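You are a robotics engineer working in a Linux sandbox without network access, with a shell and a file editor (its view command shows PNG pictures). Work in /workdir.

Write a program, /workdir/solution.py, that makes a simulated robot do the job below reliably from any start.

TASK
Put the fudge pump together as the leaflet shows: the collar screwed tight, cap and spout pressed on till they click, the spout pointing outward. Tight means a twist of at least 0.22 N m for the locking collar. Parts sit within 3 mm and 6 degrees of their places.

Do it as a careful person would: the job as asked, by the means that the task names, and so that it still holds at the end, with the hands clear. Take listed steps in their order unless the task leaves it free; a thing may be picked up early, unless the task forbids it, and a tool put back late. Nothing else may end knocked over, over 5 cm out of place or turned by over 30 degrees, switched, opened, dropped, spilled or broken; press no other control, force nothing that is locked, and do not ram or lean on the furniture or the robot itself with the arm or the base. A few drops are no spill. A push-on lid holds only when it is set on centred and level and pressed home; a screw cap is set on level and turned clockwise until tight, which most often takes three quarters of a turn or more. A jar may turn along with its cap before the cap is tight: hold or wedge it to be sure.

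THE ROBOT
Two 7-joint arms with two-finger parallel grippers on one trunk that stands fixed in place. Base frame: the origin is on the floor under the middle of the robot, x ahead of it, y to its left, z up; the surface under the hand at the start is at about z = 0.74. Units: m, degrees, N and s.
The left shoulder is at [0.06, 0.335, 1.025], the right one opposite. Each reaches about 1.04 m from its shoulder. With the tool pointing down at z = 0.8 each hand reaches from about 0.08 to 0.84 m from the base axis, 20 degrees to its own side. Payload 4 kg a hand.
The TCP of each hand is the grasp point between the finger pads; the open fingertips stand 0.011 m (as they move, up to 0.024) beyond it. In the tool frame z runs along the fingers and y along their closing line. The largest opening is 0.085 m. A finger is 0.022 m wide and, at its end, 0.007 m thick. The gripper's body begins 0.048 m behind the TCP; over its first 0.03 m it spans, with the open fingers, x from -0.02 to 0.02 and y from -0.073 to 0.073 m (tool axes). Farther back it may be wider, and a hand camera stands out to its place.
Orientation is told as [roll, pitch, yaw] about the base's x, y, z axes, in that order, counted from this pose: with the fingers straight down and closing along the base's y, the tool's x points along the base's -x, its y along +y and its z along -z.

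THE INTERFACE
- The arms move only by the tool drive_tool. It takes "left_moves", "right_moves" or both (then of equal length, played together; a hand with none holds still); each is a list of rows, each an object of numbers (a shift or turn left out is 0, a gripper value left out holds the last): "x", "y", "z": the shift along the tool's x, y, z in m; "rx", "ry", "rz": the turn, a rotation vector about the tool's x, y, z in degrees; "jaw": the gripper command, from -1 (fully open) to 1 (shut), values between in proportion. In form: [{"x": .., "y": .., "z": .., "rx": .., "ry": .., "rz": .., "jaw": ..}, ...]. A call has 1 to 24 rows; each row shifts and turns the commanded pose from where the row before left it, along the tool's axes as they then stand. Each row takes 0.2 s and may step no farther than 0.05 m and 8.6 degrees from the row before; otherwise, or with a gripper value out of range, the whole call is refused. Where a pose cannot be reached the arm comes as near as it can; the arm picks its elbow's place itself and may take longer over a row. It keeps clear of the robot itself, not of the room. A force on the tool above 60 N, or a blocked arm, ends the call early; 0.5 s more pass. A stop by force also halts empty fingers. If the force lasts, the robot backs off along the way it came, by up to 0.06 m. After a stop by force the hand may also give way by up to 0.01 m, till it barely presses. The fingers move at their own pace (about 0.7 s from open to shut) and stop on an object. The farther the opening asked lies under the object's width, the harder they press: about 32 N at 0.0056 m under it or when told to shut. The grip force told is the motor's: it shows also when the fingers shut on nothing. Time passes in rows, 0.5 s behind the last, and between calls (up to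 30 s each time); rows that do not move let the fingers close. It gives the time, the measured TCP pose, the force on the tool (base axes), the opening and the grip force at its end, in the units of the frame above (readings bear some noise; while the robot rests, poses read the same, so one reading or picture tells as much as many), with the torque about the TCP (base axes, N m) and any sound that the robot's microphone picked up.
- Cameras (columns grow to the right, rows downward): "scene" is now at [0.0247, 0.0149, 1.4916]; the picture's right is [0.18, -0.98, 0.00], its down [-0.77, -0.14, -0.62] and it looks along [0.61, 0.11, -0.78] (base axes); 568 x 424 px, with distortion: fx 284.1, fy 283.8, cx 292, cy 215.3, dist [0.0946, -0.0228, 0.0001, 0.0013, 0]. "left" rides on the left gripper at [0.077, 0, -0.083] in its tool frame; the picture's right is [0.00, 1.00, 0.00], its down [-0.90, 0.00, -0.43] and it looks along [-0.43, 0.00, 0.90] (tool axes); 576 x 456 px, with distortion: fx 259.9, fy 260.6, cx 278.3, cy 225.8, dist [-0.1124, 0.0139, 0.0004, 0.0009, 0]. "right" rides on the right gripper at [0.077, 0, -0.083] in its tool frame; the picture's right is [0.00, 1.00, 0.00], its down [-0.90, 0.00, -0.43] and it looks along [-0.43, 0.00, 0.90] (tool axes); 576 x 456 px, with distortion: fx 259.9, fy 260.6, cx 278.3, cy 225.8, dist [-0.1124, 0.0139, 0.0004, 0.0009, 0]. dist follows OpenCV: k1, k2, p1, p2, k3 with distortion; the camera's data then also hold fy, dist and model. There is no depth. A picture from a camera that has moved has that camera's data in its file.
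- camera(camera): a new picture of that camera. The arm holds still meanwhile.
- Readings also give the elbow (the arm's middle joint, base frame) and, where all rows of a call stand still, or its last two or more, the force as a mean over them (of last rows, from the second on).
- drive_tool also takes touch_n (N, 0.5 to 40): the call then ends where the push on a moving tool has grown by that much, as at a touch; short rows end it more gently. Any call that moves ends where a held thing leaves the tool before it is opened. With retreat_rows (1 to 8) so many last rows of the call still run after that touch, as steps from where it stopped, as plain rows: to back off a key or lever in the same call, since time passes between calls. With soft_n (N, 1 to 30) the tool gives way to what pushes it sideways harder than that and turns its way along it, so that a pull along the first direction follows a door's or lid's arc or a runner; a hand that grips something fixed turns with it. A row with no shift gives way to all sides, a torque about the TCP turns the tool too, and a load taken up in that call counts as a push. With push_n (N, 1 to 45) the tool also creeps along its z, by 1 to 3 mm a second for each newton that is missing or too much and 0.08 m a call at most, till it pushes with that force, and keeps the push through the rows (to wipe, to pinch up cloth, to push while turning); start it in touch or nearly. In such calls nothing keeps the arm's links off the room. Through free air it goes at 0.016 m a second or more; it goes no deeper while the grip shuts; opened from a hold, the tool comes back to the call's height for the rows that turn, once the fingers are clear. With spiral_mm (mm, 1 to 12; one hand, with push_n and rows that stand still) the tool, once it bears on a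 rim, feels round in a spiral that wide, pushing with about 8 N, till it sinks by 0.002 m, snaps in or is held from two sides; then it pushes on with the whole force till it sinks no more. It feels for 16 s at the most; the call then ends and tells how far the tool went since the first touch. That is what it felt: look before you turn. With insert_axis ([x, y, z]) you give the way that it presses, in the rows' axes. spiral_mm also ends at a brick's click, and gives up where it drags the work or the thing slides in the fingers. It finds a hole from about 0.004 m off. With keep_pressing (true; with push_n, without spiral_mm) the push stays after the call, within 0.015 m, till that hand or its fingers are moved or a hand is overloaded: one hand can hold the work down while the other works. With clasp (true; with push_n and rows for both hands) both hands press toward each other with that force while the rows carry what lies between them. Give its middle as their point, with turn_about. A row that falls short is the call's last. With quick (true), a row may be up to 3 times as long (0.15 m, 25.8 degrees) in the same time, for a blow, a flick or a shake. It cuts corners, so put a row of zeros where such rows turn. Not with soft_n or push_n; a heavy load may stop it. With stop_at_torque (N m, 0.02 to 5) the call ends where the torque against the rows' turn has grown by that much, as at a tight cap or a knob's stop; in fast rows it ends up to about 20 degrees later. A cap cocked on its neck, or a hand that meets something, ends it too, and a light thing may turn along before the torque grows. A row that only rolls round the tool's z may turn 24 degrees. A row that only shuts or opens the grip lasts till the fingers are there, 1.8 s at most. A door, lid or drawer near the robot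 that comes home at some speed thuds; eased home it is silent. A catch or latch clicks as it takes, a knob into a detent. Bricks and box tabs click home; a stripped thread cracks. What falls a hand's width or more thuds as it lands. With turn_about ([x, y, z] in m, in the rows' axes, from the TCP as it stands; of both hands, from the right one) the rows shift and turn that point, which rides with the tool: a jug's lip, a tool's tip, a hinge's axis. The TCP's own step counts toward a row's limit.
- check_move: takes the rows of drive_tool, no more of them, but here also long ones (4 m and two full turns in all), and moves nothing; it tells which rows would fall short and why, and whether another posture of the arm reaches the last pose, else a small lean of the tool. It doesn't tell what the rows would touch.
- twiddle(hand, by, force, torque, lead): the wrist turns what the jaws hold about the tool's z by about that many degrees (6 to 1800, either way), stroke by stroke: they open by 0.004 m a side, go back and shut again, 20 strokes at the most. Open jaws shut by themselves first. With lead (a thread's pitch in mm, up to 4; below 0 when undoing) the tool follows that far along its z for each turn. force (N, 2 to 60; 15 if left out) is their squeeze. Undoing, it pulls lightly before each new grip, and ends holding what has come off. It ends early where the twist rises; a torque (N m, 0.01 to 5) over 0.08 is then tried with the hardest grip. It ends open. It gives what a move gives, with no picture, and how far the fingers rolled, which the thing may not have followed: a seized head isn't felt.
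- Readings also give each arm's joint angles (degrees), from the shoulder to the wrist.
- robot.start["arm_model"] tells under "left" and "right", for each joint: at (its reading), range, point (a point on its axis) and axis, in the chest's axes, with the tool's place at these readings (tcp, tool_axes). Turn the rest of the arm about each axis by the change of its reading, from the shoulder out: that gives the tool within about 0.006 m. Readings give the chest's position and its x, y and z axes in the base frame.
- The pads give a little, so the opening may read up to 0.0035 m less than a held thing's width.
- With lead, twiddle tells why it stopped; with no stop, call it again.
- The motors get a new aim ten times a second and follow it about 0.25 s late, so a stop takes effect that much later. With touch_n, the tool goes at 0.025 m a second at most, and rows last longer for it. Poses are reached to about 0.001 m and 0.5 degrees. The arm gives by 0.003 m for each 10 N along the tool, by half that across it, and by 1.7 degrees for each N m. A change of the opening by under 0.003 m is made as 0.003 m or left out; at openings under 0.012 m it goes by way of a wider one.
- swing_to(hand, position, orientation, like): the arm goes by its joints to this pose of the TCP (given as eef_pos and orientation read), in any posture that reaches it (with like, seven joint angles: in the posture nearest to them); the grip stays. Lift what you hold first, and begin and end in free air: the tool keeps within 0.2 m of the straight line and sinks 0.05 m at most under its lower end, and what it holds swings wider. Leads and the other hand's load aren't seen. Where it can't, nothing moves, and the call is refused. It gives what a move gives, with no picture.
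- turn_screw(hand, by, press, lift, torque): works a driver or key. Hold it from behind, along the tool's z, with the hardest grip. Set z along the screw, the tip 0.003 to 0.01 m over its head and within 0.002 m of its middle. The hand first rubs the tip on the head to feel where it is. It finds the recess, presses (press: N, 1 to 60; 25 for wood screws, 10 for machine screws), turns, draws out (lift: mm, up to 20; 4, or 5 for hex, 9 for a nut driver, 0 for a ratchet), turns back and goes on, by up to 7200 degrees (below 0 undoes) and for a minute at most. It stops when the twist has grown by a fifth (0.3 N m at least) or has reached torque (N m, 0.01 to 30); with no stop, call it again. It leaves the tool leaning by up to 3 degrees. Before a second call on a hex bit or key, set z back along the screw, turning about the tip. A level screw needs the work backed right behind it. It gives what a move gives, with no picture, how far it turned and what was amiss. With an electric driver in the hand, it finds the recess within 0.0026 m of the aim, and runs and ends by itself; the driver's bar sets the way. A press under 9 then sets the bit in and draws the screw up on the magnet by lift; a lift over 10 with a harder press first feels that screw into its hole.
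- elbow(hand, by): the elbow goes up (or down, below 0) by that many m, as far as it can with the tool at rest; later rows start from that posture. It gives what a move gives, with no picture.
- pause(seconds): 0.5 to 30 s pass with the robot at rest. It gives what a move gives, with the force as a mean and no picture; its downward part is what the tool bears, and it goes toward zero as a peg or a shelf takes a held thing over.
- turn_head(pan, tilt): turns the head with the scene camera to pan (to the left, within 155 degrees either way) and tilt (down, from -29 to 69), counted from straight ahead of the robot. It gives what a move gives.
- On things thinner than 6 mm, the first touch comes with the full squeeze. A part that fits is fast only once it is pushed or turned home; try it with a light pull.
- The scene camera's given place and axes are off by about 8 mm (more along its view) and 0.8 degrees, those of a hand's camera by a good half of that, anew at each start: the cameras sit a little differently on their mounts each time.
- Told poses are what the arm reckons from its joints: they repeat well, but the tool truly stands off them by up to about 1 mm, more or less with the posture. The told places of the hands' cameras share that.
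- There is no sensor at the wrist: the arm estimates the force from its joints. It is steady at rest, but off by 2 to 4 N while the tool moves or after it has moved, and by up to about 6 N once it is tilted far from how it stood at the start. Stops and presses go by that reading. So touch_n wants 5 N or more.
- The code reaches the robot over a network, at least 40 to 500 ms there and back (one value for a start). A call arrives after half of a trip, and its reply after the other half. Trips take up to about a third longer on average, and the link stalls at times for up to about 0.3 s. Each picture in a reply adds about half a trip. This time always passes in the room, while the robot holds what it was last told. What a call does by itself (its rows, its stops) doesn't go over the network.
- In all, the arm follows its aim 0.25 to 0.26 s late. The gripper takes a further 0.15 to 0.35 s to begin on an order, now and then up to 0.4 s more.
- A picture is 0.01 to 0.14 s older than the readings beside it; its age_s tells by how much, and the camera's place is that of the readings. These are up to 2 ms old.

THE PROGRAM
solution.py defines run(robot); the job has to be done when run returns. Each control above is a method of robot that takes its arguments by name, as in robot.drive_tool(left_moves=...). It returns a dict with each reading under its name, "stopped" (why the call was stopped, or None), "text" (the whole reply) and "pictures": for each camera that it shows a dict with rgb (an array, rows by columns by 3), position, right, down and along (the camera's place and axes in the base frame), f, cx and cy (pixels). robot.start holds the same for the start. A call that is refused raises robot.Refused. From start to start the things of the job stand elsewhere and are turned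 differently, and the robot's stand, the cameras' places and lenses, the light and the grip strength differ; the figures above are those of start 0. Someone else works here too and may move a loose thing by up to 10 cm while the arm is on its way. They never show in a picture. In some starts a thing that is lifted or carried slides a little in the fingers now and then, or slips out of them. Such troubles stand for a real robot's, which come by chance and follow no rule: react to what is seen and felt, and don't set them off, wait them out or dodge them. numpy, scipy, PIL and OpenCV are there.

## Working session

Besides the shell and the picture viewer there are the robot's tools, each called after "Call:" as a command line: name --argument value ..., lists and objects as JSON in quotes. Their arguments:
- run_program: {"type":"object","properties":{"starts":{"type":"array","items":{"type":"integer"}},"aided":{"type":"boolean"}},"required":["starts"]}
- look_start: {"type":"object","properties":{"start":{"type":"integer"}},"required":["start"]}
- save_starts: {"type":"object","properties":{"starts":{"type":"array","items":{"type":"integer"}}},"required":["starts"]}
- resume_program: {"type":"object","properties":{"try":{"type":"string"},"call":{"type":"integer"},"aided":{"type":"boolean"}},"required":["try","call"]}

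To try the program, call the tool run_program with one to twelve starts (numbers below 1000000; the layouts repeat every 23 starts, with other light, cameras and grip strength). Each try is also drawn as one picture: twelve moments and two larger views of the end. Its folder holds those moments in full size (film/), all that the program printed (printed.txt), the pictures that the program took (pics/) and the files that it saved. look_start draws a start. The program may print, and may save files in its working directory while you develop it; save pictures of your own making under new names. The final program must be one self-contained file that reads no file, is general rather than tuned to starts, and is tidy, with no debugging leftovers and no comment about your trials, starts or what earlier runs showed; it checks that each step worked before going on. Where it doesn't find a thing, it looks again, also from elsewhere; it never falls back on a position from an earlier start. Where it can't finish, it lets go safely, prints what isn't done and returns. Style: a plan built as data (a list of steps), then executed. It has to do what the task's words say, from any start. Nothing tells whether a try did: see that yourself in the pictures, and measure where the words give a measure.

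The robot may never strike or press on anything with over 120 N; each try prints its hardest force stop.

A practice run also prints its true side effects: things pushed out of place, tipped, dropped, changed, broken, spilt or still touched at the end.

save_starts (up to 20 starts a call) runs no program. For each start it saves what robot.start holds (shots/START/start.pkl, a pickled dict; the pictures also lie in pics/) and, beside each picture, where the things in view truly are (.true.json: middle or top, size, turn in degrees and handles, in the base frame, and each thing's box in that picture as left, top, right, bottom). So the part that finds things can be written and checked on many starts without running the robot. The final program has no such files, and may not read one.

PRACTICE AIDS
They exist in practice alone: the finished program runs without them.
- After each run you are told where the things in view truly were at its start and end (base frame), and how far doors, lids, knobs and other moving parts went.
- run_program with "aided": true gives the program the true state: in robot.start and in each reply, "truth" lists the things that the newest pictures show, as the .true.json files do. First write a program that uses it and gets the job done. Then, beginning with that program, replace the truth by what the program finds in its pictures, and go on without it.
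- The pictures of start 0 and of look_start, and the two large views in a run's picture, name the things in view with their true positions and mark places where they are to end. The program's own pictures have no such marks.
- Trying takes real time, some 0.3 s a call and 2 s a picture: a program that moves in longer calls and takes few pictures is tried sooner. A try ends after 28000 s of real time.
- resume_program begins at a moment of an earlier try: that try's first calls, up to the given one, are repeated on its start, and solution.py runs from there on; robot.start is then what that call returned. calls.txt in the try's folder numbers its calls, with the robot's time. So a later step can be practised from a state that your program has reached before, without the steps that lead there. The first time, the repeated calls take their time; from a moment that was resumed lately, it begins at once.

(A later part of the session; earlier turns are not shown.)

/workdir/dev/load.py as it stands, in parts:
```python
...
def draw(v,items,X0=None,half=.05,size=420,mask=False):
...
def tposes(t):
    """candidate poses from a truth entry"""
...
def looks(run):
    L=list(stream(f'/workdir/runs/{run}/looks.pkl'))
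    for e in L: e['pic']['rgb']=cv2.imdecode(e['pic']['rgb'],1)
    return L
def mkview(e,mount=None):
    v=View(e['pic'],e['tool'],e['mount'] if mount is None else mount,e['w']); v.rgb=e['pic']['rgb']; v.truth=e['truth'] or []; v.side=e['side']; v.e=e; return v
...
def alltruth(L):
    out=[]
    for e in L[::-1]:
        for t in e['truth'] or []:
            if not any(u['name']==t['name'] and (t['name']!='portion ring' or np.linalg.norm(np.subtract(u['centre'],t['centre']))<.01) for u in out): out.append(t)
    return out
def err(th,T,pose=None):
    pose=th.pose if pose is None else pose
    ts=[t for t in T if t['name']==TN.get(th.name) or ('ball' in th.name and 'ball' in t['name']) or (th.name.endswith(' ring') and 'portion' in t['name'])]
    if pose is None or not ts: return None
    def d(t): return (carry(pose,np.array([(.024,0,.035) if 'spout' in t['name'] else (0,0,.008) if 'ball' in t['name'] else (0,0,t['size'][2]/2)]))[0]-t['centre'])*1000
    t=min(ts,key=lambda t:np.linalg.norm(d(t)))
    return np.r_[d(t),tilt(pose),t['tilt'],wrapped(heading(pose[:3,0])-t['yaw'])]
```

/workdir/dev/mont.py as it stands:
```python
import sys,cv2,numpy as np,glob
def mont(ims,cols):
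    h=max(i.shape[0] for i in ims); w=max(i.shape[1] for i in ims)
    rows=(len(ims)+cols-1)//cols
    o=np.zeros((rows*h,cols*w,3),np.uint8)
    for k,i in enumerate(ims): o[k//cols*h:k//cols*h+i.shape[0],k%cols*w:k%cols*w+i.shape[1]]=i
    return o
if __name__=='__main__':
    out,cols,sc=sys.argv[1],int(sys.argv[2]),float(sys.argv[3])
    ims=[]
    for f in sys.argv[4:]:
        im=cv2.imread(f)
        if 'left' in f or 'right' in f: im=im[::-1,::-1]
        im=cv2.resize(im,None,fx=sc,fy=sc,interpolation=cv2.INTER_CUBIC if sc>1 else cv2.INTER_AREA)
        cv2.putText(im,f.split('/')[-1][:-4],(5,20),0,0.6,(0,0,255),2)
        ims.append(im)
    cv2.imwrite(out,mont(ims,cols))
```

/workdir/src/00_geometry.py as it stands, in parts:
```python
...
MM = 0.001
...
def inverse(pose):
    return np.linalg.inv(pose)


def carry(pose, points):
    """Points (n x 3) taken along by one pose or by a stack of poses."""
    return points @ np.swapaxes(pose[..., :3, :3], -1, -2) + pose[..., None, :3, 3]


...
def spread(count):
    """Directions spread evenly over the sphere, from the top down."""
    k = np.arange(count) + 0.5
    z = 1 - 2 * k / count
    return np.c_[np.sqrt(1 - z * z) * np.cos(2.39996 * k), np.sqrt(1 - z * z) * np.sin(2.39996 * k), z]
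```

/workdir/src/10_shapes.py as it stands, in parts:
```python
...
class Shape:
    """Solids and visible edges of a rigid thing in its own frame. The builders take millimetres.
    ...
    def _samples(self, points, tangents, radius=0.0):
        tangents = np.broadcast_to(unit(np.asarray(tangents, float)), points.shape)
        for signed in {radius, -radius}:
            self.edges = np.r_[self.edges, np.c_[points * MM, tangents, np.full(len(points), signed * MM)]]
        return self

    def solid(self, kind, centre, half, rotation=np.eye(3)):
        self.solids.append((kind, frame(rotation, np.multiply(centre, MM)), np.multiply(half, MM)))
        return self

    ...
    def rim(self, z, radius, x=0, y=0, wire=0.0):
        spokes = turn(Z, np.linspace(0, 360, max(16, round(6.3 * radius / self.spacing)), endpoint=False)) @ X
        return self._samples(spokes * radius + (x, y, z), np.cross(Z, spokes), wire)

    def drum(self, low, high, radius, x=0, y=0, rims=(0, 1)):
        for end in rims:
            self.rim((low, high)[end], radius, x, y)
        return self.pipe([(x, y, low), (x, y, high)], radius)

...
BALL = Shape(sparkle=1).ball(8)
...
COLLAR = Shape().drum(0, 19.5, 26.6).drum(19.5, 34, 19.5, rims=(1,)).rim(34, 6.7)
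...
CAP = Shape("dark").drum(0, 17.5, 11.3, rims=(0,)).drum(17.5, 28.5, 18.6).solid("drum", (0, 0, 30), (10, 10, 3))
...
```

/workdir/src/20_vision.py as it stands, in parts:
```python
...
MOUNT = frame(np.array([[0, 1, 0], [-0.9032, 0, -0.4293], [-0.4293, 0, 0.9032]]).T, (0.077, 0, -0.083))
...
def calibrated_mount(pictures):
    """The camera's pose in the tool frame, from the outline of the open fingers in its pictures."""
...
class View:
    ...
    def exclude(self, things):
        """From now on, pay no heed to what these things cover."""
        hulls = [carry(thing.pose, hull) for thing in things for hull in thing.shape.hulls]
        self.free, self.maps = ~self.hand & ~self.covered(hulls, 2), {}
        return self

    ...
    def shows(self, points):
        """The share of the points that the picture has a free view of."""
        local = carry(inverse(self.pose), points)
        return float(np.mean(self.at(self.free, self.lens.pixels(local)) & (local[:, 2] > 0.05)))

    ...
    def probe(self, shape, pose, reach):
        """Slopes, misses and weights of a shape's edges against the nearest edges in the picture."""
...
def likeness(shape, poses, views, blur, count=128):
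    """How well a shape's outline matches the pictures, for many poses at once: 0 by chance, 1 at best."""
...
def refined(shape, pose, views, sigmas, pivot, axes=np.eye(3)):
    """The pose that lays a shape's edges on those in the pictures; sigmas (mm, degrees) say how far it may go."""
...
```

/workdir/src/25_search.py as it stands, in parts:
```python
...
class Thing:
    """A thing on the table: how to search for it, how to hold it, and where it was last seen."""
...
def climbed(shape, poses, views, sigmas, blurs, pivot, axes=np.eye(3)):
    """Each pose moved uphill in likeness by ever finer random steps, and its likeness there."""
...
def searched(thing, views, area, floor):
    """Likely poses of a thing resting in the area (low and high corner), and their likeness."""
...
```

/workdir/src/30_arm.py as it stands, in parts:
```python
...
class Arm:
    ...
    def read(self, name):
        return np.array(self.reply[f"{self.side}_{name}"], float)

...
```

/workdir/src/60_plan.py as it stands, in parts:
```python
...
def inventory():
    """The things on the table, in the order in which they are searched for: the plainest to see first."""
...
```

View /workdir/pics/c1.png

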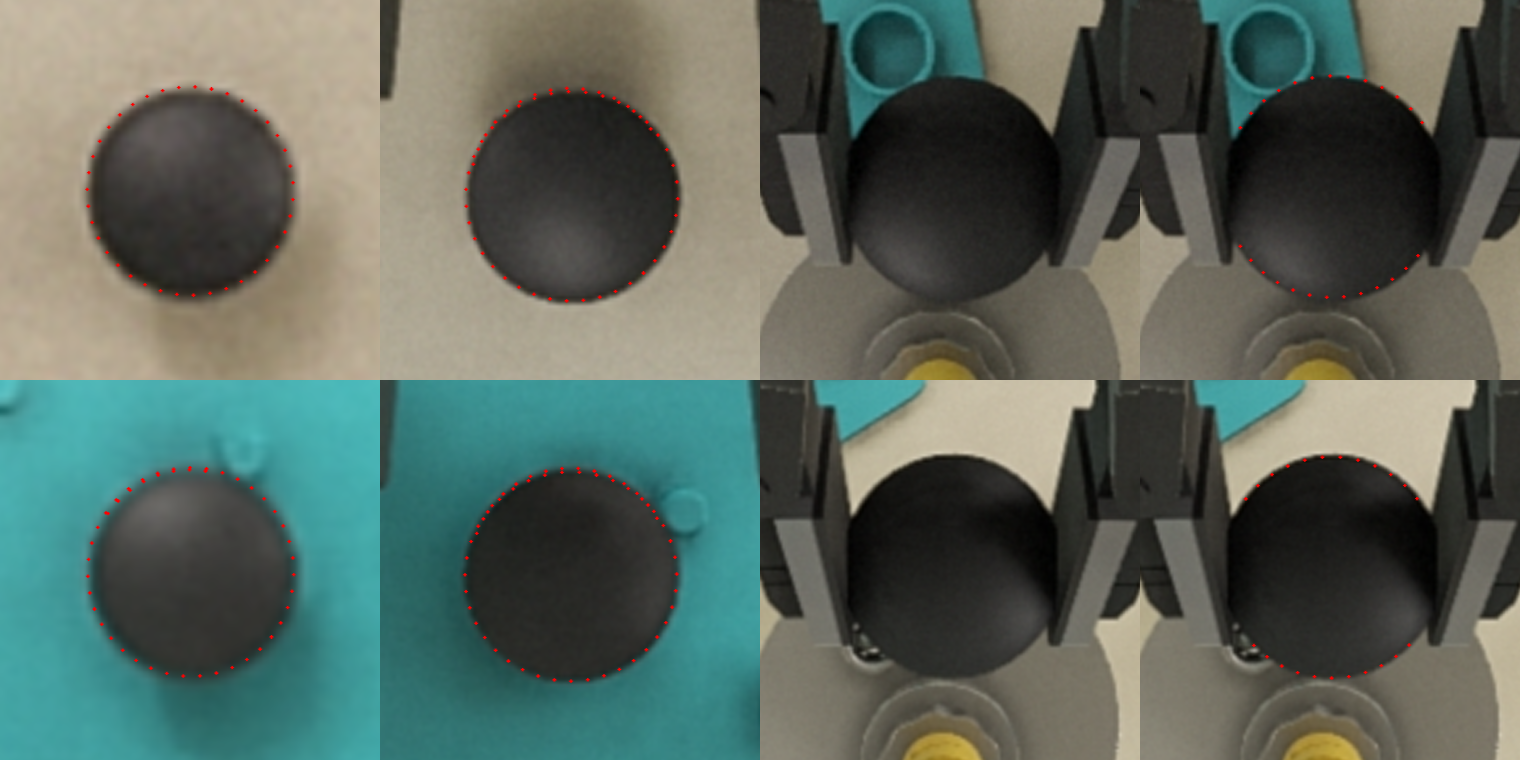

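```bash
cd /workdir; cat > dev/c2.py <<'E'
exec(open('/workdir/dev/load.py').read())
ims=[]
for run in ('020_start10','020_start1','020_start19'):
    L=looks(run); cand=[]
    for e in L:
        if e['load']=='cap' or e['w']<.08: continue
        t=[t for t in e['truth'] or [] if t['name']=='plunger cap']
        if not t or t[0]['tilt']>1: continue
        c=np.array(t[0]['centre']); cam=(e['tool']@e['mount']); d=cam[:3,3]-c
        l=carry(inverse(cam),c[None])[0]
        if l[2]<.03 or abs(l[0]/l[2])>.9 or abs(l[1]/l[2])>.7: continue
        cand.append((np.degrees(np.arccos(d[2]/np.linalg.norm(d))),np.linalg.norm(d),e,t[0]))
    cand=[c for c in cand if c[1]<.33]; cand.sort(key=lambda c:-c[0])
    print(run,[(round(c[0]),round(c[1],2)) for c in cand], cand[0][3])
    for a,d,e,t in cand[:2]:
        v=mkview(e); p=tposes(t)[0]; ims.append(draw(v,[],np.array(t['centre']),.03,300)); ims.append(draw(v,[(CAP,p)],np.array(t['centre']),.03,300))
cv2.imwrite('/workdir/pics/c2.png',np.vstack([np.hstack(ims[i:i+4]) for i in range(0,12,4)]))
E
python dev/c2.py
```

```text
020_start10 [(41, np.float64(0.32)), (36, np.float64(0.33)), (32, np.float64(0.28)), (29, np.float64(0.31)), (23, np.float64(0.29)), (19, np.float64(0.25)), (19, np.float64(0.25)), (7, np.float64(0.24))] {'name': 'plunger cap', 'centre': [0.466, -0.213, 0.757], 'size': [0.038, 0.038, 0.033], 'yaw': -44.0, 'tilt': 0, 'foot_top_z': [0.74, 0.773]}
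020_start1 [(42, np.float64(0.31)), (42, np.float64(0.32)), (42, np.float64(0.32)), (42, np.float64(0.32)), (42, np.float64(0.32)), (42, np.float64(0.32)), (35, np.float64(0.32)), (32, np.float64(0.28)), (31, np.float64(0.27)), (30, np.float64(0.31)), (28, np.float64(0.31)), (27, np.float64(0.31)), (25, np.float64(0.26)), (18, np.float64(0.24)), (16, np.float64(0.24)), (16, np.float64(0.27))] {'name': 'plunger cap', 'centre': [0.626, -0.175, 0.764], 'size': [0.038, 0.038, 0.033], 'yaw': 12.0, 'tilt': 0, 'foot_top_z': [0.748, 0.781]}
020_start19 [(41, np.float64(0.32)), (41, np.float64(0.32)), (41, np.float64(0.32)), (41, np.float64(0.32)), (38, np.float64(0.3)), (37, np.float64(0.3)), (31, np.float64(0.28)), (29, np.float64(0.31)), (28, np.float64(0.27)), (25, np.float64(0.26)), (23, np.float64(0.29)), (18, np.float64(0.25)), (18, np.float64(0.25))] {'name': 'plunger cap', 'centre': [0.446, 0.048, 0.757], 'size': [0.038, 0.038, 0.033], 'yaw': 125.0, 'tilt': 0, 'foot_top_z': [0.74, 0.773]}
```

View /workdir/pics/c2.png

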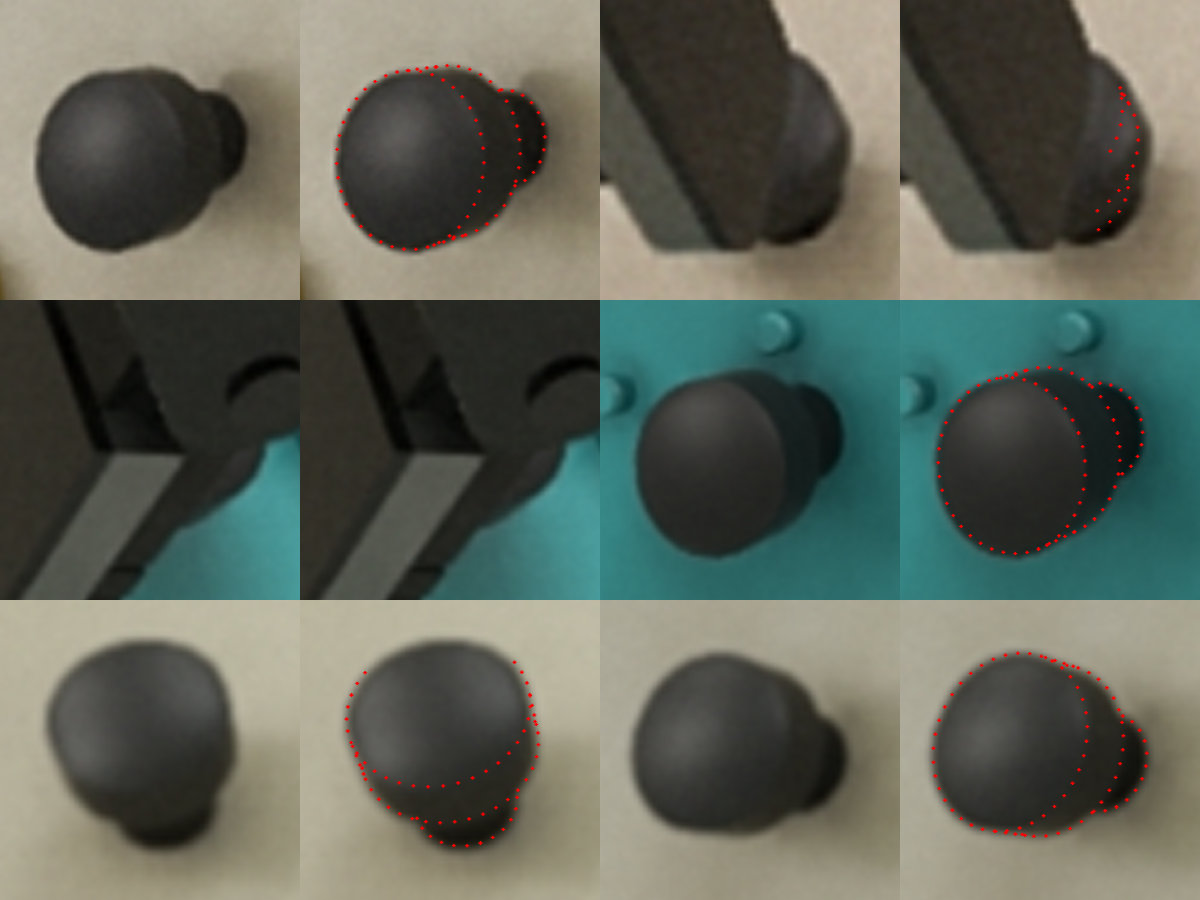

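```bash
cd /workdir; cat > dev/c3.py <<'E'
exec(open('/workdir/dev/load.py').read())
data=[]
for run in ('020_start10','020_start1','020_start19'):
    L=looks(run); cand=[]
    for e in L:
        if e['load']=='cap': continue
        t=[t for t in e['truth'] or [] if t['name']=='plunger cap']
        if not t or t[0]['tilt']>1: continue
        c=np.array(t[0]['centre']); cam=(e['tool']@e['mount']); d=cam[:3,3]-c
        if np.linalg.norm(d)>.33 or e['mount'] is MOUNT or np.allclose(e['mount'],MOUNT): continue
        v=mkview(e); p=tposes(t[0])[0]
        if v.shows(carry(p,CAP.skin))<.95: continue
        data.append((v,p))
print(len(data))
def cap(q):
    rs,z0,r0,z1,r1=q
    s=Shape('dark',2).drum(0,z0,rs,rims=(0,)).rim(z0,r0).rim(z1,r1).solid('drum',(0,0,(z0+z1)/2),(r0,r0,(z1-z0)/2)).solid('drum',(0,0,z1-1),(r1,r1,1))
    return s
def cost(q):
    s=cap(q); tot=0
    for v,p in data:
        p2=refined(s,p,[v],(.6,.6,.2,.01,.01,.01),Z*.023)
        sl,pt,m,w=v.probe(s,p2,2); tot+=(w*np.exp(-m**2/.3)).mean()
    return tot/len(data)
q=np.array([11.3,17.5,18.6,28.5,18.6]); best=cost(q); print(best)
for step in (1,.5,.25):
    for k in list(range(5))*2:
        for d in (1,-1):
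            while True:
                r=q.copy(); r[k]+=d*step*(.5 if k in(0,2,4) else 1); c=cost(r)
                if c>best: q,best=r,c
                else: break
    print(q,best)
E
python dev/c3.py
cat > dev/h1.py <<'E'
exec(open('/workdir/dev/load.py').read())
inv={t.name:t for t in inventory()}
for run in sys.argv[1:]:
    L=looks(run); prev=None
    for e in L:
        if not e['load']: prev=None; continue
        if prev==e['load']: continue
        prev=e['load']; part=inv[e['load']]; v=mkview(e).exclude([]); T=e['truth']
        handle=min(part.handles,key=lambda h:abs(h.width*MM-e['w'])); pivot=handle.middle
        pose=e['tool']@e['held']; closing, along = e['tool'][:3, 1], (pose @ handle.pose)[:3, 2]
        axes = np.c_[np.cross(closing, along), closing, along]
        tipping, rolling = 3 * bool(part.tilts) + 0.01, 3 * (not part.round) + 0.01
        slid = climbed(part.shape, pose[None], [v], (3, 0.2, 2, 0.2, 2 * tipping, rolling),np.repeat([4, 2.5, 1.5], 4), pivot, axes)[0][0]
        fits = np.array([pose]+[refined(part.shape, start, [v], (1.5, 0.2, 0.7, 0.2, tipping, rolling), pivot, axes) for start in (pose, slid)])
        lk=likeness(part.shape,fits,[v],1.)
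        print(run[4:],e['n'],part.name.ljust(11),' | '.join(f"{l:.2f} "+' '.join(f'{x:5.1f}' for x in (err(part,T,f)[:5] if err(part,T,f) is not None else [])) for l,f in zip(lk,fits)))
E
python dev/h1.py 020_start1 020_start10 020_start19
```

```text
36
0.5766431398886043
[11.3 18.5 18.6 29.5 18.6] 0.6347343578675267
[11.3  18.5  18.6  29.   18.85] 0.6594177551568555
[11.43 17.5  18.48 29.   18.85] 0.6909493130622049
start1 94 first ball  0.79  -0.9   1.0  -1.0   0.1   0.0 | 0.76  -0.4   1.3  -1.0   0.1   0.0 | 0.92   4.4   4.8 -11.2   0.3   0.0
start1 164 second ball 0.69   0.1   0.5   1.0   0.1   1.0 | 0.68  -1.0   1.2   1.1   0.1   1.0 | 0.83  -7.1   5.1 -10.6   0.1   1.0
start1 236 spring      0.55   1.4   1.5  -0.2   0.1   0.0 | 0.54   1.5   1.5  -0.1   0.8   0.0 | 0.58   2.6   1.6   0.6   3.4   0.0
start1 295 plunger     0.38  -0.9   0.4   0.1   0.1   0.0 | 0.39  -0.9   0.4   0.2   0.2   0.0 | 0.40  -0.8   0.4  -0.7   0.3   0.0
start1 369 cover       0.23  -0.4  -0.4   7.9   0.0   7.0 | 0.24   0.0   0.1   9.1   1.1   7.0 | 0.59  -0.7   0.9  -0.0   6.6   7.0
start1 462 collar      0.48  -0.6  -0.2  -0.4   0.1   0.0 | 0.47  -0.7  -0.4  -0.7   1.1   0.0 | 0.48  -0.6  -0.4  -0.6   2.6   0.0
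start1 745 first ring  0.55  -0.8   0.8  -1.0   0.0   0.0 | 0.55  -0.8   0.7  -1.0   0.1   0.0 | 0.57  -1.2   1.6  -3.1   7.7   0.0
start1 821 second ring 0.49   0.2   0.6   0.1   0.1   0.0 | 0.49   0.0   0.4   0.0   0.2   0.0 | 0.55  -0.6  -0.3  -1.5   7.0   0.0
start1 898 cap         0.46  -0.0  -0.4   0.2   0.2   0.0 | 0.45  -0.1  -0.5   0.6   0.3   0.0 | 0.63  -1.0  -1.8   3.3  11.1   0.0
start10 92 first ball  0.81   1.1  -0.3  -1.4   0.3   0.0 | 0.83   0.7  -0.2  -1.3   0.3   0.0 | 0.83   0.3  -0.2  -1.9   0.3   0.0
start10 146 second ball 0.74  -1.0  -3.4   1.0   0.2   1.0 | 0.77  -0.5  -2.4   1.1   0.2   1.0 | 0.82   2.2   2.8  -6.0   0.3   1.0
start10 206 spring      0.55   0.2  -0.2   0.1   0.1   0.0 | 0.60  -0.2  -1.3   0.2   3.1   0.0 | 0.56  -0.1  -1.1  -2.8   5.3   0.0
start10 271 plunger     0.22  -0.9   0.6  -0.2   0.3   1.0 | 0.26  -0.8   0.1   0.0   0.5   1.0 | 0.23  -1.4  -0.4  -4.3   4.1   1.0
start10 340 cover       0.51   0.0  -0.6   0.2   0.2   0.0 | 0.52  -0.1   0.0   0.3   0.1   0.0 | 0.51   0.0  -1.1   0.1   1.2   0.0
start10 439 collar      0.39  -0.3   0.0   1.5   0.3   2.0 | 0.40  -0.3  -0.4   1.3   2.6   2.0 | 0.44  -0.3   0.3  -2.0   0.7   2.0
start10 774 first ring  0.52   0.3  -0.2   0.1   0.3   0.0 | 0.51   0.3  -0.1   0.1   0.2   0.0 | 0.53   0.3  -0.6  -1.5   3.7   0.0
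start10 852 second ring 0.44   0.2   0.7   0.0   0.2   0.0 | 0.50   0.2   0.3  -0.0   0.4   0.0 | 0.54   0.0  -0.2  -0.5   3.8   0.0
start10 922 cap         0.38  -0.0   0.3   0.6   0.1   0.0 | 0.43  -0.0  -0.0   0.9   0.4   0.0 | 0.56   0.3   1.7   3.1  12.2   0.0
start19 92 first ball  0.72   0.6   0.2  -1.4   0.2   7.0 | 0.78   0.2  -0.2  -1.4   0.2   7.0 | 0.88   5.2   4.8 -11.7   0.3   7.0
start19 146 second ball 0.33   2.5   4.3   1.2   0.1   3.0 | 0.31   3.3   5.5   1.4   0.1   3.0 | 0.76   3.1   5.9  -9.5   0.1   3.0
start19 213 spring      0.57  -0.2  -0.7   0.3   0.1   0.0 | 0.58  -0.1  -0.6   0.4   1.6   0.0 | 0.62   1.6   2.6   1.7   4.9   0.0
start19 285 plunger     0.27   0.1   0.8  -0.1   0.2   0.0 | 0.28  -0.2   0.4  -0.1   0.2   0.0 | 0.31  -0.1   0.9  -0.2   0.7   0.0
start19 365 collar      0.54  -0.1  -0.7   0.4   0.1   1.0 | 0.57   0.0  -0.5  -0.1   1.7   1.0 | 0.58  -0.0  -0.6   0.2   2.2   1.0
start19 412 cover       0.22   0.5  -1.2   7.4   0.2   7.0 | 0.28   1.1  -0.2   7.0   0.4   7.0 | 0.54   0.4   0.1   0.5   6.7   7.0
```

```bash
cd /workdir; awk '/== drop the other/,/== put the spring/' runs/020_start19/trace.txt | cut -c1-200; awk '/== screw the collar/,0' runs/020_start19/trace.txt | cut -c1-200 | head -60; cat runs/020_start19/printed.txt
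```

```text
== drop the other valve ball in 111
  112 t189 l swing    [494.5  20.2 895.5] F [-0.6 -0.4 -0.5] Mz 0.09 w 84.7   [36 30  0 99  0 36  1]
  115 picture
  116 t193 l swing    [ 536.6   77.2 1009.7] F [-0.1 -1.   0.2] Mz 0.05 w 84.7   [26 23 -1 86 -2 56 10]
  119 picture
  120 t197 l swing    [ 486.8  -60.1 1009.6] F [-0.9 -0.7  0.4] Mz 0.14 w 84.7   [43 28 -1 78  3 59 -9]
  123 picture
 searched second ball 3v 0.04 score 0.50 err [4.4 3.  0.8] tilt 0.0/0 0.2s
 refit second ball err [4.7 2.8 0.8] tilt 0.0/0 
 picking second ball aside=False left cost 0.0 swivel 0 w 15.8 lean 0 bearing -162 1.3s
  124 t209 l swing    [539.5  -7.8 892.2] F [-0.7 -1.2  0.6] Mz 0.15 w 84.7   [ 35  45   0  68   0  67 127]
  125 t210 l swing    [539.7  -8.2 819.8] F [ 0.6 -0.7  0.2] Mz 0.10 w 84.7   [ 35  50   0  72   0  58 127]
  127 t213 l drive 1 jaw  [539.7  -8.2 820.1] F [ 0.5 -0.7  0.1] Mz 0.10 w 28.1   
  130 picture
 refit second ball err [4.3 2.7 0.8] tilt 0.0/0 
  131 t216 l drive 2   [539.4  -7.6 790.3] F [-0.3 -1.2  0.2] Mz -0.03 w 28.1   
  133 t218 l drive 1   [539.4  -8.3 790.3] F [-0.8 -1.   0.7] Mz -0.05 w 28.1   
  135 t221 l drive 5  {'touch_n': 8} [539.2  -8.6 765.5] F [-0.7  0.   0.7] Mz 0.09 w 28.1   
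  137 t223 l drive 1 jaw  [539.2  -8.6 765.6] F [-0.8 -0.2  0.7] Mz 0.08 w 13.9   
  139 t226 l drive 3   [539.4  -8.7 795.7] F [ 0.7 -1.2  0. ] Mz -0.12 w 13.9   
  141 t228 l swing    [539.5  -8.4 907.8] F [ 0.  -0.9  0.1] Mz -0.07 w 13.9   [ 35  44  -1  66   1  70 126]
  142 t231 l swing    [674.7  42.3 907.7] F [ 0.  -0.8 -0.3] Mz 0.01 w 13.9   [25 60  1 33 -1 87 98]
  143 t231 l swing    [674.4  42.1 892.9] F [ 0.2 -0.1  0.1] Mz 0.05 w 13.9   [25 60  1 35 -1 84 98]
  146 picture
 sight_load second ball err [ 3.1  5.9 -9.5] tilt 0.1/3 like 0.76 held [-1.9  0.4 36.4] 0.1 
 refit body err [-0.  -0.6 -0.2] tilt 0.0/0 yaw -0.2 
  147 t235 l drive 3   [649.4   2.  899.9] F [-1.1  0.   0.2] Mz -0.06 w 13.9   
  150 picture
 sight_load second ball err [-2.6 -2.4 -6.8] tilt 0.2/3 like 0.98 held [ 8.   0.7 33.5] 0.2 
  151 t238 l drive 1   [654.    8.8 891.8] F [-0.1 -1.9  0.8] Mz 0.04 w 13.9   
  153 t240 l drive 1   [655.2  10.1 891.3] F [ 0.1 -1.  -0.5] Mz 0.04 w 13.9   
  155 t242 l drive 2  {'touch_n': 7} [655.2   9.8 888.2] F [-0.7 -0.4  0.7] Mz 0.16 w 13.9   
 above -0.1 
 above -0.1 
  157 t244 l drive 1 jaw  [655.7   9.4 888.2] F [ 0.6 -0.5  0.1] Mz 0.14 w 28.1   
  159 t247 l drive 5   [655.    9.6 933. ] F [-1.1 -0.7 -1.3] Mz -0.05 w 28.1   
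  161 t251 l swing    [642.7  12.5 919.4] F [0.  0.  0.6] Mz 0.07 w 28.1   [28 49  0 55  0 69 47]
  162 t254 l swing    [603.9  29.1 906.3] F [ 0.  -0.9  0.8] Mz 0.10 w 28.1   [30 39  1 80 -1 46  1]
  163 t256 l swing    [603.7  29.1 894.3] F [ 0.  -0.5  0.1] Mz 0.08 w 28.1   [30 40  1 80 -1 45  1]
  165 t258 l drive 1 jaw  [603.6  29.4 894.7] F [-0.4 -0.5  1.3] Mz 0.03 w 84.7   
  168 picture
 refit body err [ 0.2 -0.6 -0.2] tilt 0.0/0 yaw 0.6 
 sight_seat second ball score 1.21 dz 0.0 yaw 0.0 err [-0.4 -0.   0.8] tilt 0.0/11 
== put the spring in 168
== screw the collar on tight 460
  461 t661 l swing    [473.1  50.1 894.5] F [-0.3 -0.8  0.3] Mz 0.11 w 85.2   [ 33  26  -2 106   2  33  -1]
  464 picture
  465 t665 l swing    [ 513.1  107.8 1010.1] F [-0.7 -1.7  0.9] Mz 0.12 w 85.2   [24 18 -1 93 -2 54 11]
  468 picture
  469 t669 l swing    [ 466.3  -30.2 1009.7] F [-1.2 -0.5 -0.4] Mz 0.13 w 85.2   [ 41  23  -2  86   4  56 -10]
  472 picture
 searched collar 3v 0.04 score 0.70 err [ 0.7 -0.3  0. ] tilt 0.0/0 0.4s
 refit collar err [ 0.8 -0.3 -0. ] tilt 0.0/0 
 picking collar aside=False left cost 1.3 swivel 0 w 39.2 lean 35 bearing 72 1.2s
  473 t680 l swing    [505.6 -16.2 896.2] F [-0.1 -1.7 -1.4] Mz 0.17 w 85.2   [  54   56    3   54   26   91 -128]
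  474 t681 l swing    [506.5 -16.6 830.2] F [-0.5 -0.2  0. ] Mz 0.15 w 85.2   [  54   61    3   57   26   84 -132]
  476 t684 l drive 1 jaw  [506.6 -16.6 830.5] F [-0.4 -0.2  0.1] Mz 0.16 w 51.1   
  479 picture
 gone collar 
 SETBACK something has been moved
  481 t688 l swing    [506.6 -16.8 934.8] F [ 0.5  0.4 -0.9] Mz 0.06 w 51.1   [  54   54    4   51   25   95 -125]
  482 t693 l swing    [531.1  31.9 914.1] F [ 0.7  0.5 -0.6] Mz 0.11 w 51.1   [ 39  41   1  72  12  69 -57]
  483 t697 l swing    [546.6  84.6 933.1] F [-0.7 -1.5  0.1] Mz 0.13 w 51.1   [24 28 -1 93 -3 44 11]
  484 t698 l swing    [546.5  85.1 894.5] F [-0.1 -0.5  0.7] Mz 0.03 w 51.1   [24 31 -1 97 -3 38 11]
  486 t700 l drive 1 jaw  [546.5  85.1 895. ] F [-0.3 -0.6  0.7] Mz 0.04 w 85.2   
  489 picture
  490 t705 l swing    [467.2 -30.8 894.4] F [ 0.9 -0.5  0.5] Mz 0.07 w 85.2   [ 43  31   0  97   3  38 -10]
  493 picture
  494 t709 l swing    [ 474.2   50.1 1009.8] F [-0.2 -2.7  0.3] Mz 0.05 w 85.2   [32 18 -2 94  0 53  0]
  497 picture
 searched collar 3v 0.04 score 0.23 err [12.3 18.8  6.2] tilt 135.3/0 0.4s
 refit collar err [11.5 18.4  6.9] tilt 135.6/0 
 picking collar aside=False NONE 0.2s
 picking collar aside=True right cost 4.2 swivel 0 w 53.2 lean -135 bearing -111 2.2s
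  498 t716 l swing    [ 474.8  301.2 1018.7] F [-0.6 -2.   0.3] Mz 0.15 w 85.2   [  2   8   0 104  -3  56  17]
  499 t719 l swing    [ 359.7  469.2 1019.8] F [-0.4 -1.6  0. ] Mz 0.17 w 85.2   [-16  -2  14 114  -6  59  33]
  501 t725 r swing    [ 499.8 -296.3  983.9] F [-0.6 -1.4 -0.8] Mz 0.19 w 23.5   [  6  18   4  96  -3  61 -56]
  502 t730 r swing    [501.6 -25.5 904.8] F [ 0.  -0.4 -0.9] Mz 0.23 w 23.5   [  36   38    2   79   -1   64 -144]
  503 t732 r swing    [501.8 -25.5 833. ] F [ 0.4 -1.3  0.1] Mz 0.20 w 23.5   [  36   43    2   84   -2   54 -144]
  505 t734 r drive 1 jaw  [501.8 -25.3 833.5] F [ 0.4 -1.3  0.2] Mz 0.20 w 65.3   
  508 picture
 gone collar 
 SETBACK something has been moved
== take the hands away 508
  509 t738 r swing    [501.6 -24.9 899.3] F [ 0.4 -1.2 -1. ] Mz 0.03 w 65.3   [  36   38    3   80   -2   63 -144]
  510 t743 r swing    [ 500.2 -296.3  981.4] F [ 0.3 -0.4 -0.9] Mz 0.15 w 65.3   [  3  19   1  96  -3  61 -56]
  511 t748 r swing    [ 359.7 -469.1 1020.2] F [ 0.7 -0.2 -1.9] Mz 0.10 w 65.3   [-24  -1   5 114  -6  59  32]
screw the collar on tight: something has been moved
screw the collar on tight: something has been moved
Not done: screw the collar on tight; put the first ring on; put the second ring on; press the cap on; press the spout on, pointing outward
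```

```bash
cd /workdir; cat > dev/c4.py <<'E'
exec(open('/workdir/dev/load.py').read())
L={e['n']:e for e in looks('020_start19')}
ims=[]
for n in (115,119,123,130):
    e=L[n]; p=L[130]['poses']['second ball']; v=mkview(e); ims.append(draw(v,[(BALL,p)],p[:3,3]+.008*Z,.025,380))
for n in (472,479,489,497):
    e=L[n]; p=L[479]['poses']['collar']; v=mkview(e); ims.append(draw(v,[(COLLAR,p)],p[:3,3]+.02*Z,.07,380))
    print(n,[t['centre'] for t in e['truth'] if t['name']=='locking collar'],p[:3,3])
cv2.imwrite('/workdir/pics/c4.png',np.vstack([np.hstack(ims[:4]),np.hstack(ims[4:])]))
E
python dev/c4.py
```

```text
472 [[0.517, 0.02, 0.757]] [0.52 0.02 0.74]
479 [[0.492, -0.04, 0.757]] [0.52 0.02 0.74]
489 [[0.492, -0.04, 0.757]] [0.52 0.02 0.74]
497 [[0.492, -0.04, 0.757]] [0.52 0.02 0.74]
```

View /workdir/pics/c4.png

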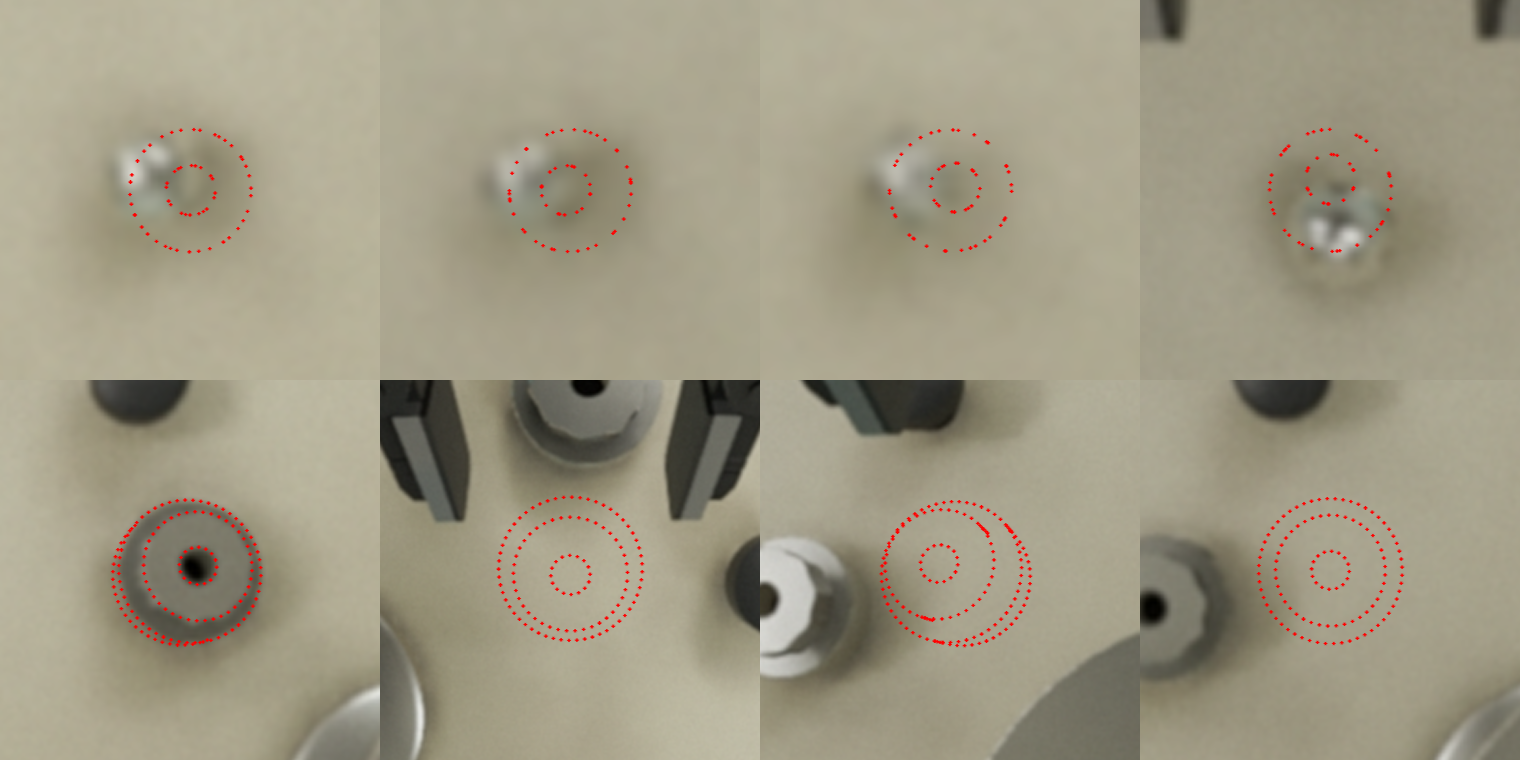

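```bash
cd /workdir; cat > dev/b1.py <<'E'
exec(open('/workdir/dev/load.py').read())
import os
if not os.path.exists('/tmp/balls.pkl'):
    D=[]
    for run in sorted(glob.glob('/workdir/runs/01[89]_*')):
        run=os.path.basename(run); L=looks(run)[:12]
        if len(L)<12: continue
        M={h:calibrated_mount([e['pic'] for e in L if e['side']==h]) for h in('left','right')}
        for e in L: e['mount']=M[e['side']]
        for t in alltruth(L):
            if 'ball' in t['name']:
                c=np.array(t['centre']); ds=[]
                for e in L:
                    cam=e['tool']@e['mount']; l=carry(inverse(cam),c[None])[0]
                    v=mkview(e); ok=v.shows(c+spread(10)*.012)>.95
                    ds.append(np.linalg.norm(l) if ok else 9)
                es=[dict(L[i]) for i in np.argsort(ds)[:3] if ds[i]<9]
                for e in es: e['pic']=dict(e['pic'],rgb=cv2.imencode('.png',e['pic']['rgb'])[1]); e['truth']=None
                D.append((run,t,es))
    for run in ('020_start1','020_start10','020_start19'):
        L=looks(run)
        for pre in ('drop one','drop the other'):
            es=[e for e in L if e['step'].startswith(pre)][:4]; name='first ball' if pre=='drop one' else 'second ball'
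            t=min([t for t in es[0]['truth'] if 'ball' in t['name']],key=lambda t:np.linalg.norm(t['centre']-es[3]['poses'][name][:3,3]))
            for e in es: e['pic']=dict(e['pic'],rgb=cv2.imencode('.png',e['pic']['rgb'])[1])
            D.append((run,t,es))
    pickle.dump(D,open('/tmp/balls.pkl','wb'))
D=pickle.load(open('/tmp/balls.pkl','rb'))
print(len(D),set((t['name'],t['size'][0]) for r,t,es in D))
def ball(r,rings,sparkle=1):
    s=Shape(sparkle=sparkle)
    for n,z,q in rings: s._samples(np.tile(Z*r*z,(n,1)),spread(2*n)[:n],r*q)
    return s.solid('ball',Z*r,(r,)*3)
models={'old':ball(8,[(20,1,1),(10,1.4,.4)]),'a':ball(8,[(16,1,1),(16,1.4,.4)]),'b':ball(8,[(16,1,1),(8,1.4,.5),(8,1.4,.2)]),'c':ball(8,[(10,1,1),(10,1.4,.5),(10,1.4,.2)]),'d':ball(8,[(10,1,1),(10,1.5,.55),(10,1.5,.25)],2),'e':ball(8,[(10,1.4,.5),(10,1.4,.2)],2)}
R={k:[] for k in models}; ims=[]
for run,t,es in D:
    for e in es: e['pic']['rgb']=cv2.imdecode(e['pic']['rgb'],1)
    V=[mkview(e) for e in es]; c=np.array(t['centre']); fl=t['foot_top_z'][0]
    for k,m in models.items():
        th=Thing('b',m,(0,0,8),grid=2.5)
        P,S=searched(th,V,c[:2]+np.outer((-1,1),(.02,.02))+.001,lambda p:np.full(len(p),fl))
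        if not len(P): R[k].append((99,99,0)); continue
        p=P[S.argmax()]; p2=refined(m,p,V,(2,2,.3,.01,.01,2),th.pivot)
        R[k].append((np.linalg.norm((p[:3,3]-c)[:2])*1e3,np.linalg.norm((p2[:3,3]-c)[:2])*1e3,S.max()))
    ims.append(draw(V[0],[],c,.015,120))
    for e in es: e['pic']=None
for k,r in R.items():
    r=np.array(r); print(k,'search',np.percentile(r[:,0],[50,80,95,100]),'refined',np.percentile(r[:,1],[50,80,95,100]),'score',np.percentile(r[:,2],[0,10,50]))
ims+=[ims[0]*0]*(-len(ims)%11)
cv2.imwrite('/workdir/pics/b1.png',np.vstack([np.hstack(ims[i:i+11]) for i in range(0,len(ims),11)]))
E
time python dev/b1.py
```

```text
52 {('large valve ball', 0.018), ('small valve ball', 0.014)}
old search [ 1.41  2.8   3.93 33.73] refined [ 1.8   3.59  4.45 33.96] score [0.5  0.63 0.77]
a search [ 2.03  2.97  4.16 29.56] refined [ 1.88  3.26  4.4  27.73] score [0.5  0.65 0.78]
b search [ 1.63  2.61  3.88 31.63] refined [ 1.62  3.68  4.51 32.11] score [0.5  0.63 0.77]
c search [ 2.11  2.73  4.05 34.09] refined [ 2.26  3.28  4.49 33.87] score [0.49 0.66 0.78]
d search [ 1.83  2.35  3.41 31.97] refined [ 1.89  2.86  4.28 32.96] score [0.83 1.12 1.33]
e search [ 2.29  2.79  3.62 28.42] refined [ 2.54  3.54  4.29 28.07] score [1.02 1.26 1.52]
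real	1m46.486s
user	3m4.760s
sys	0m0.843s
```

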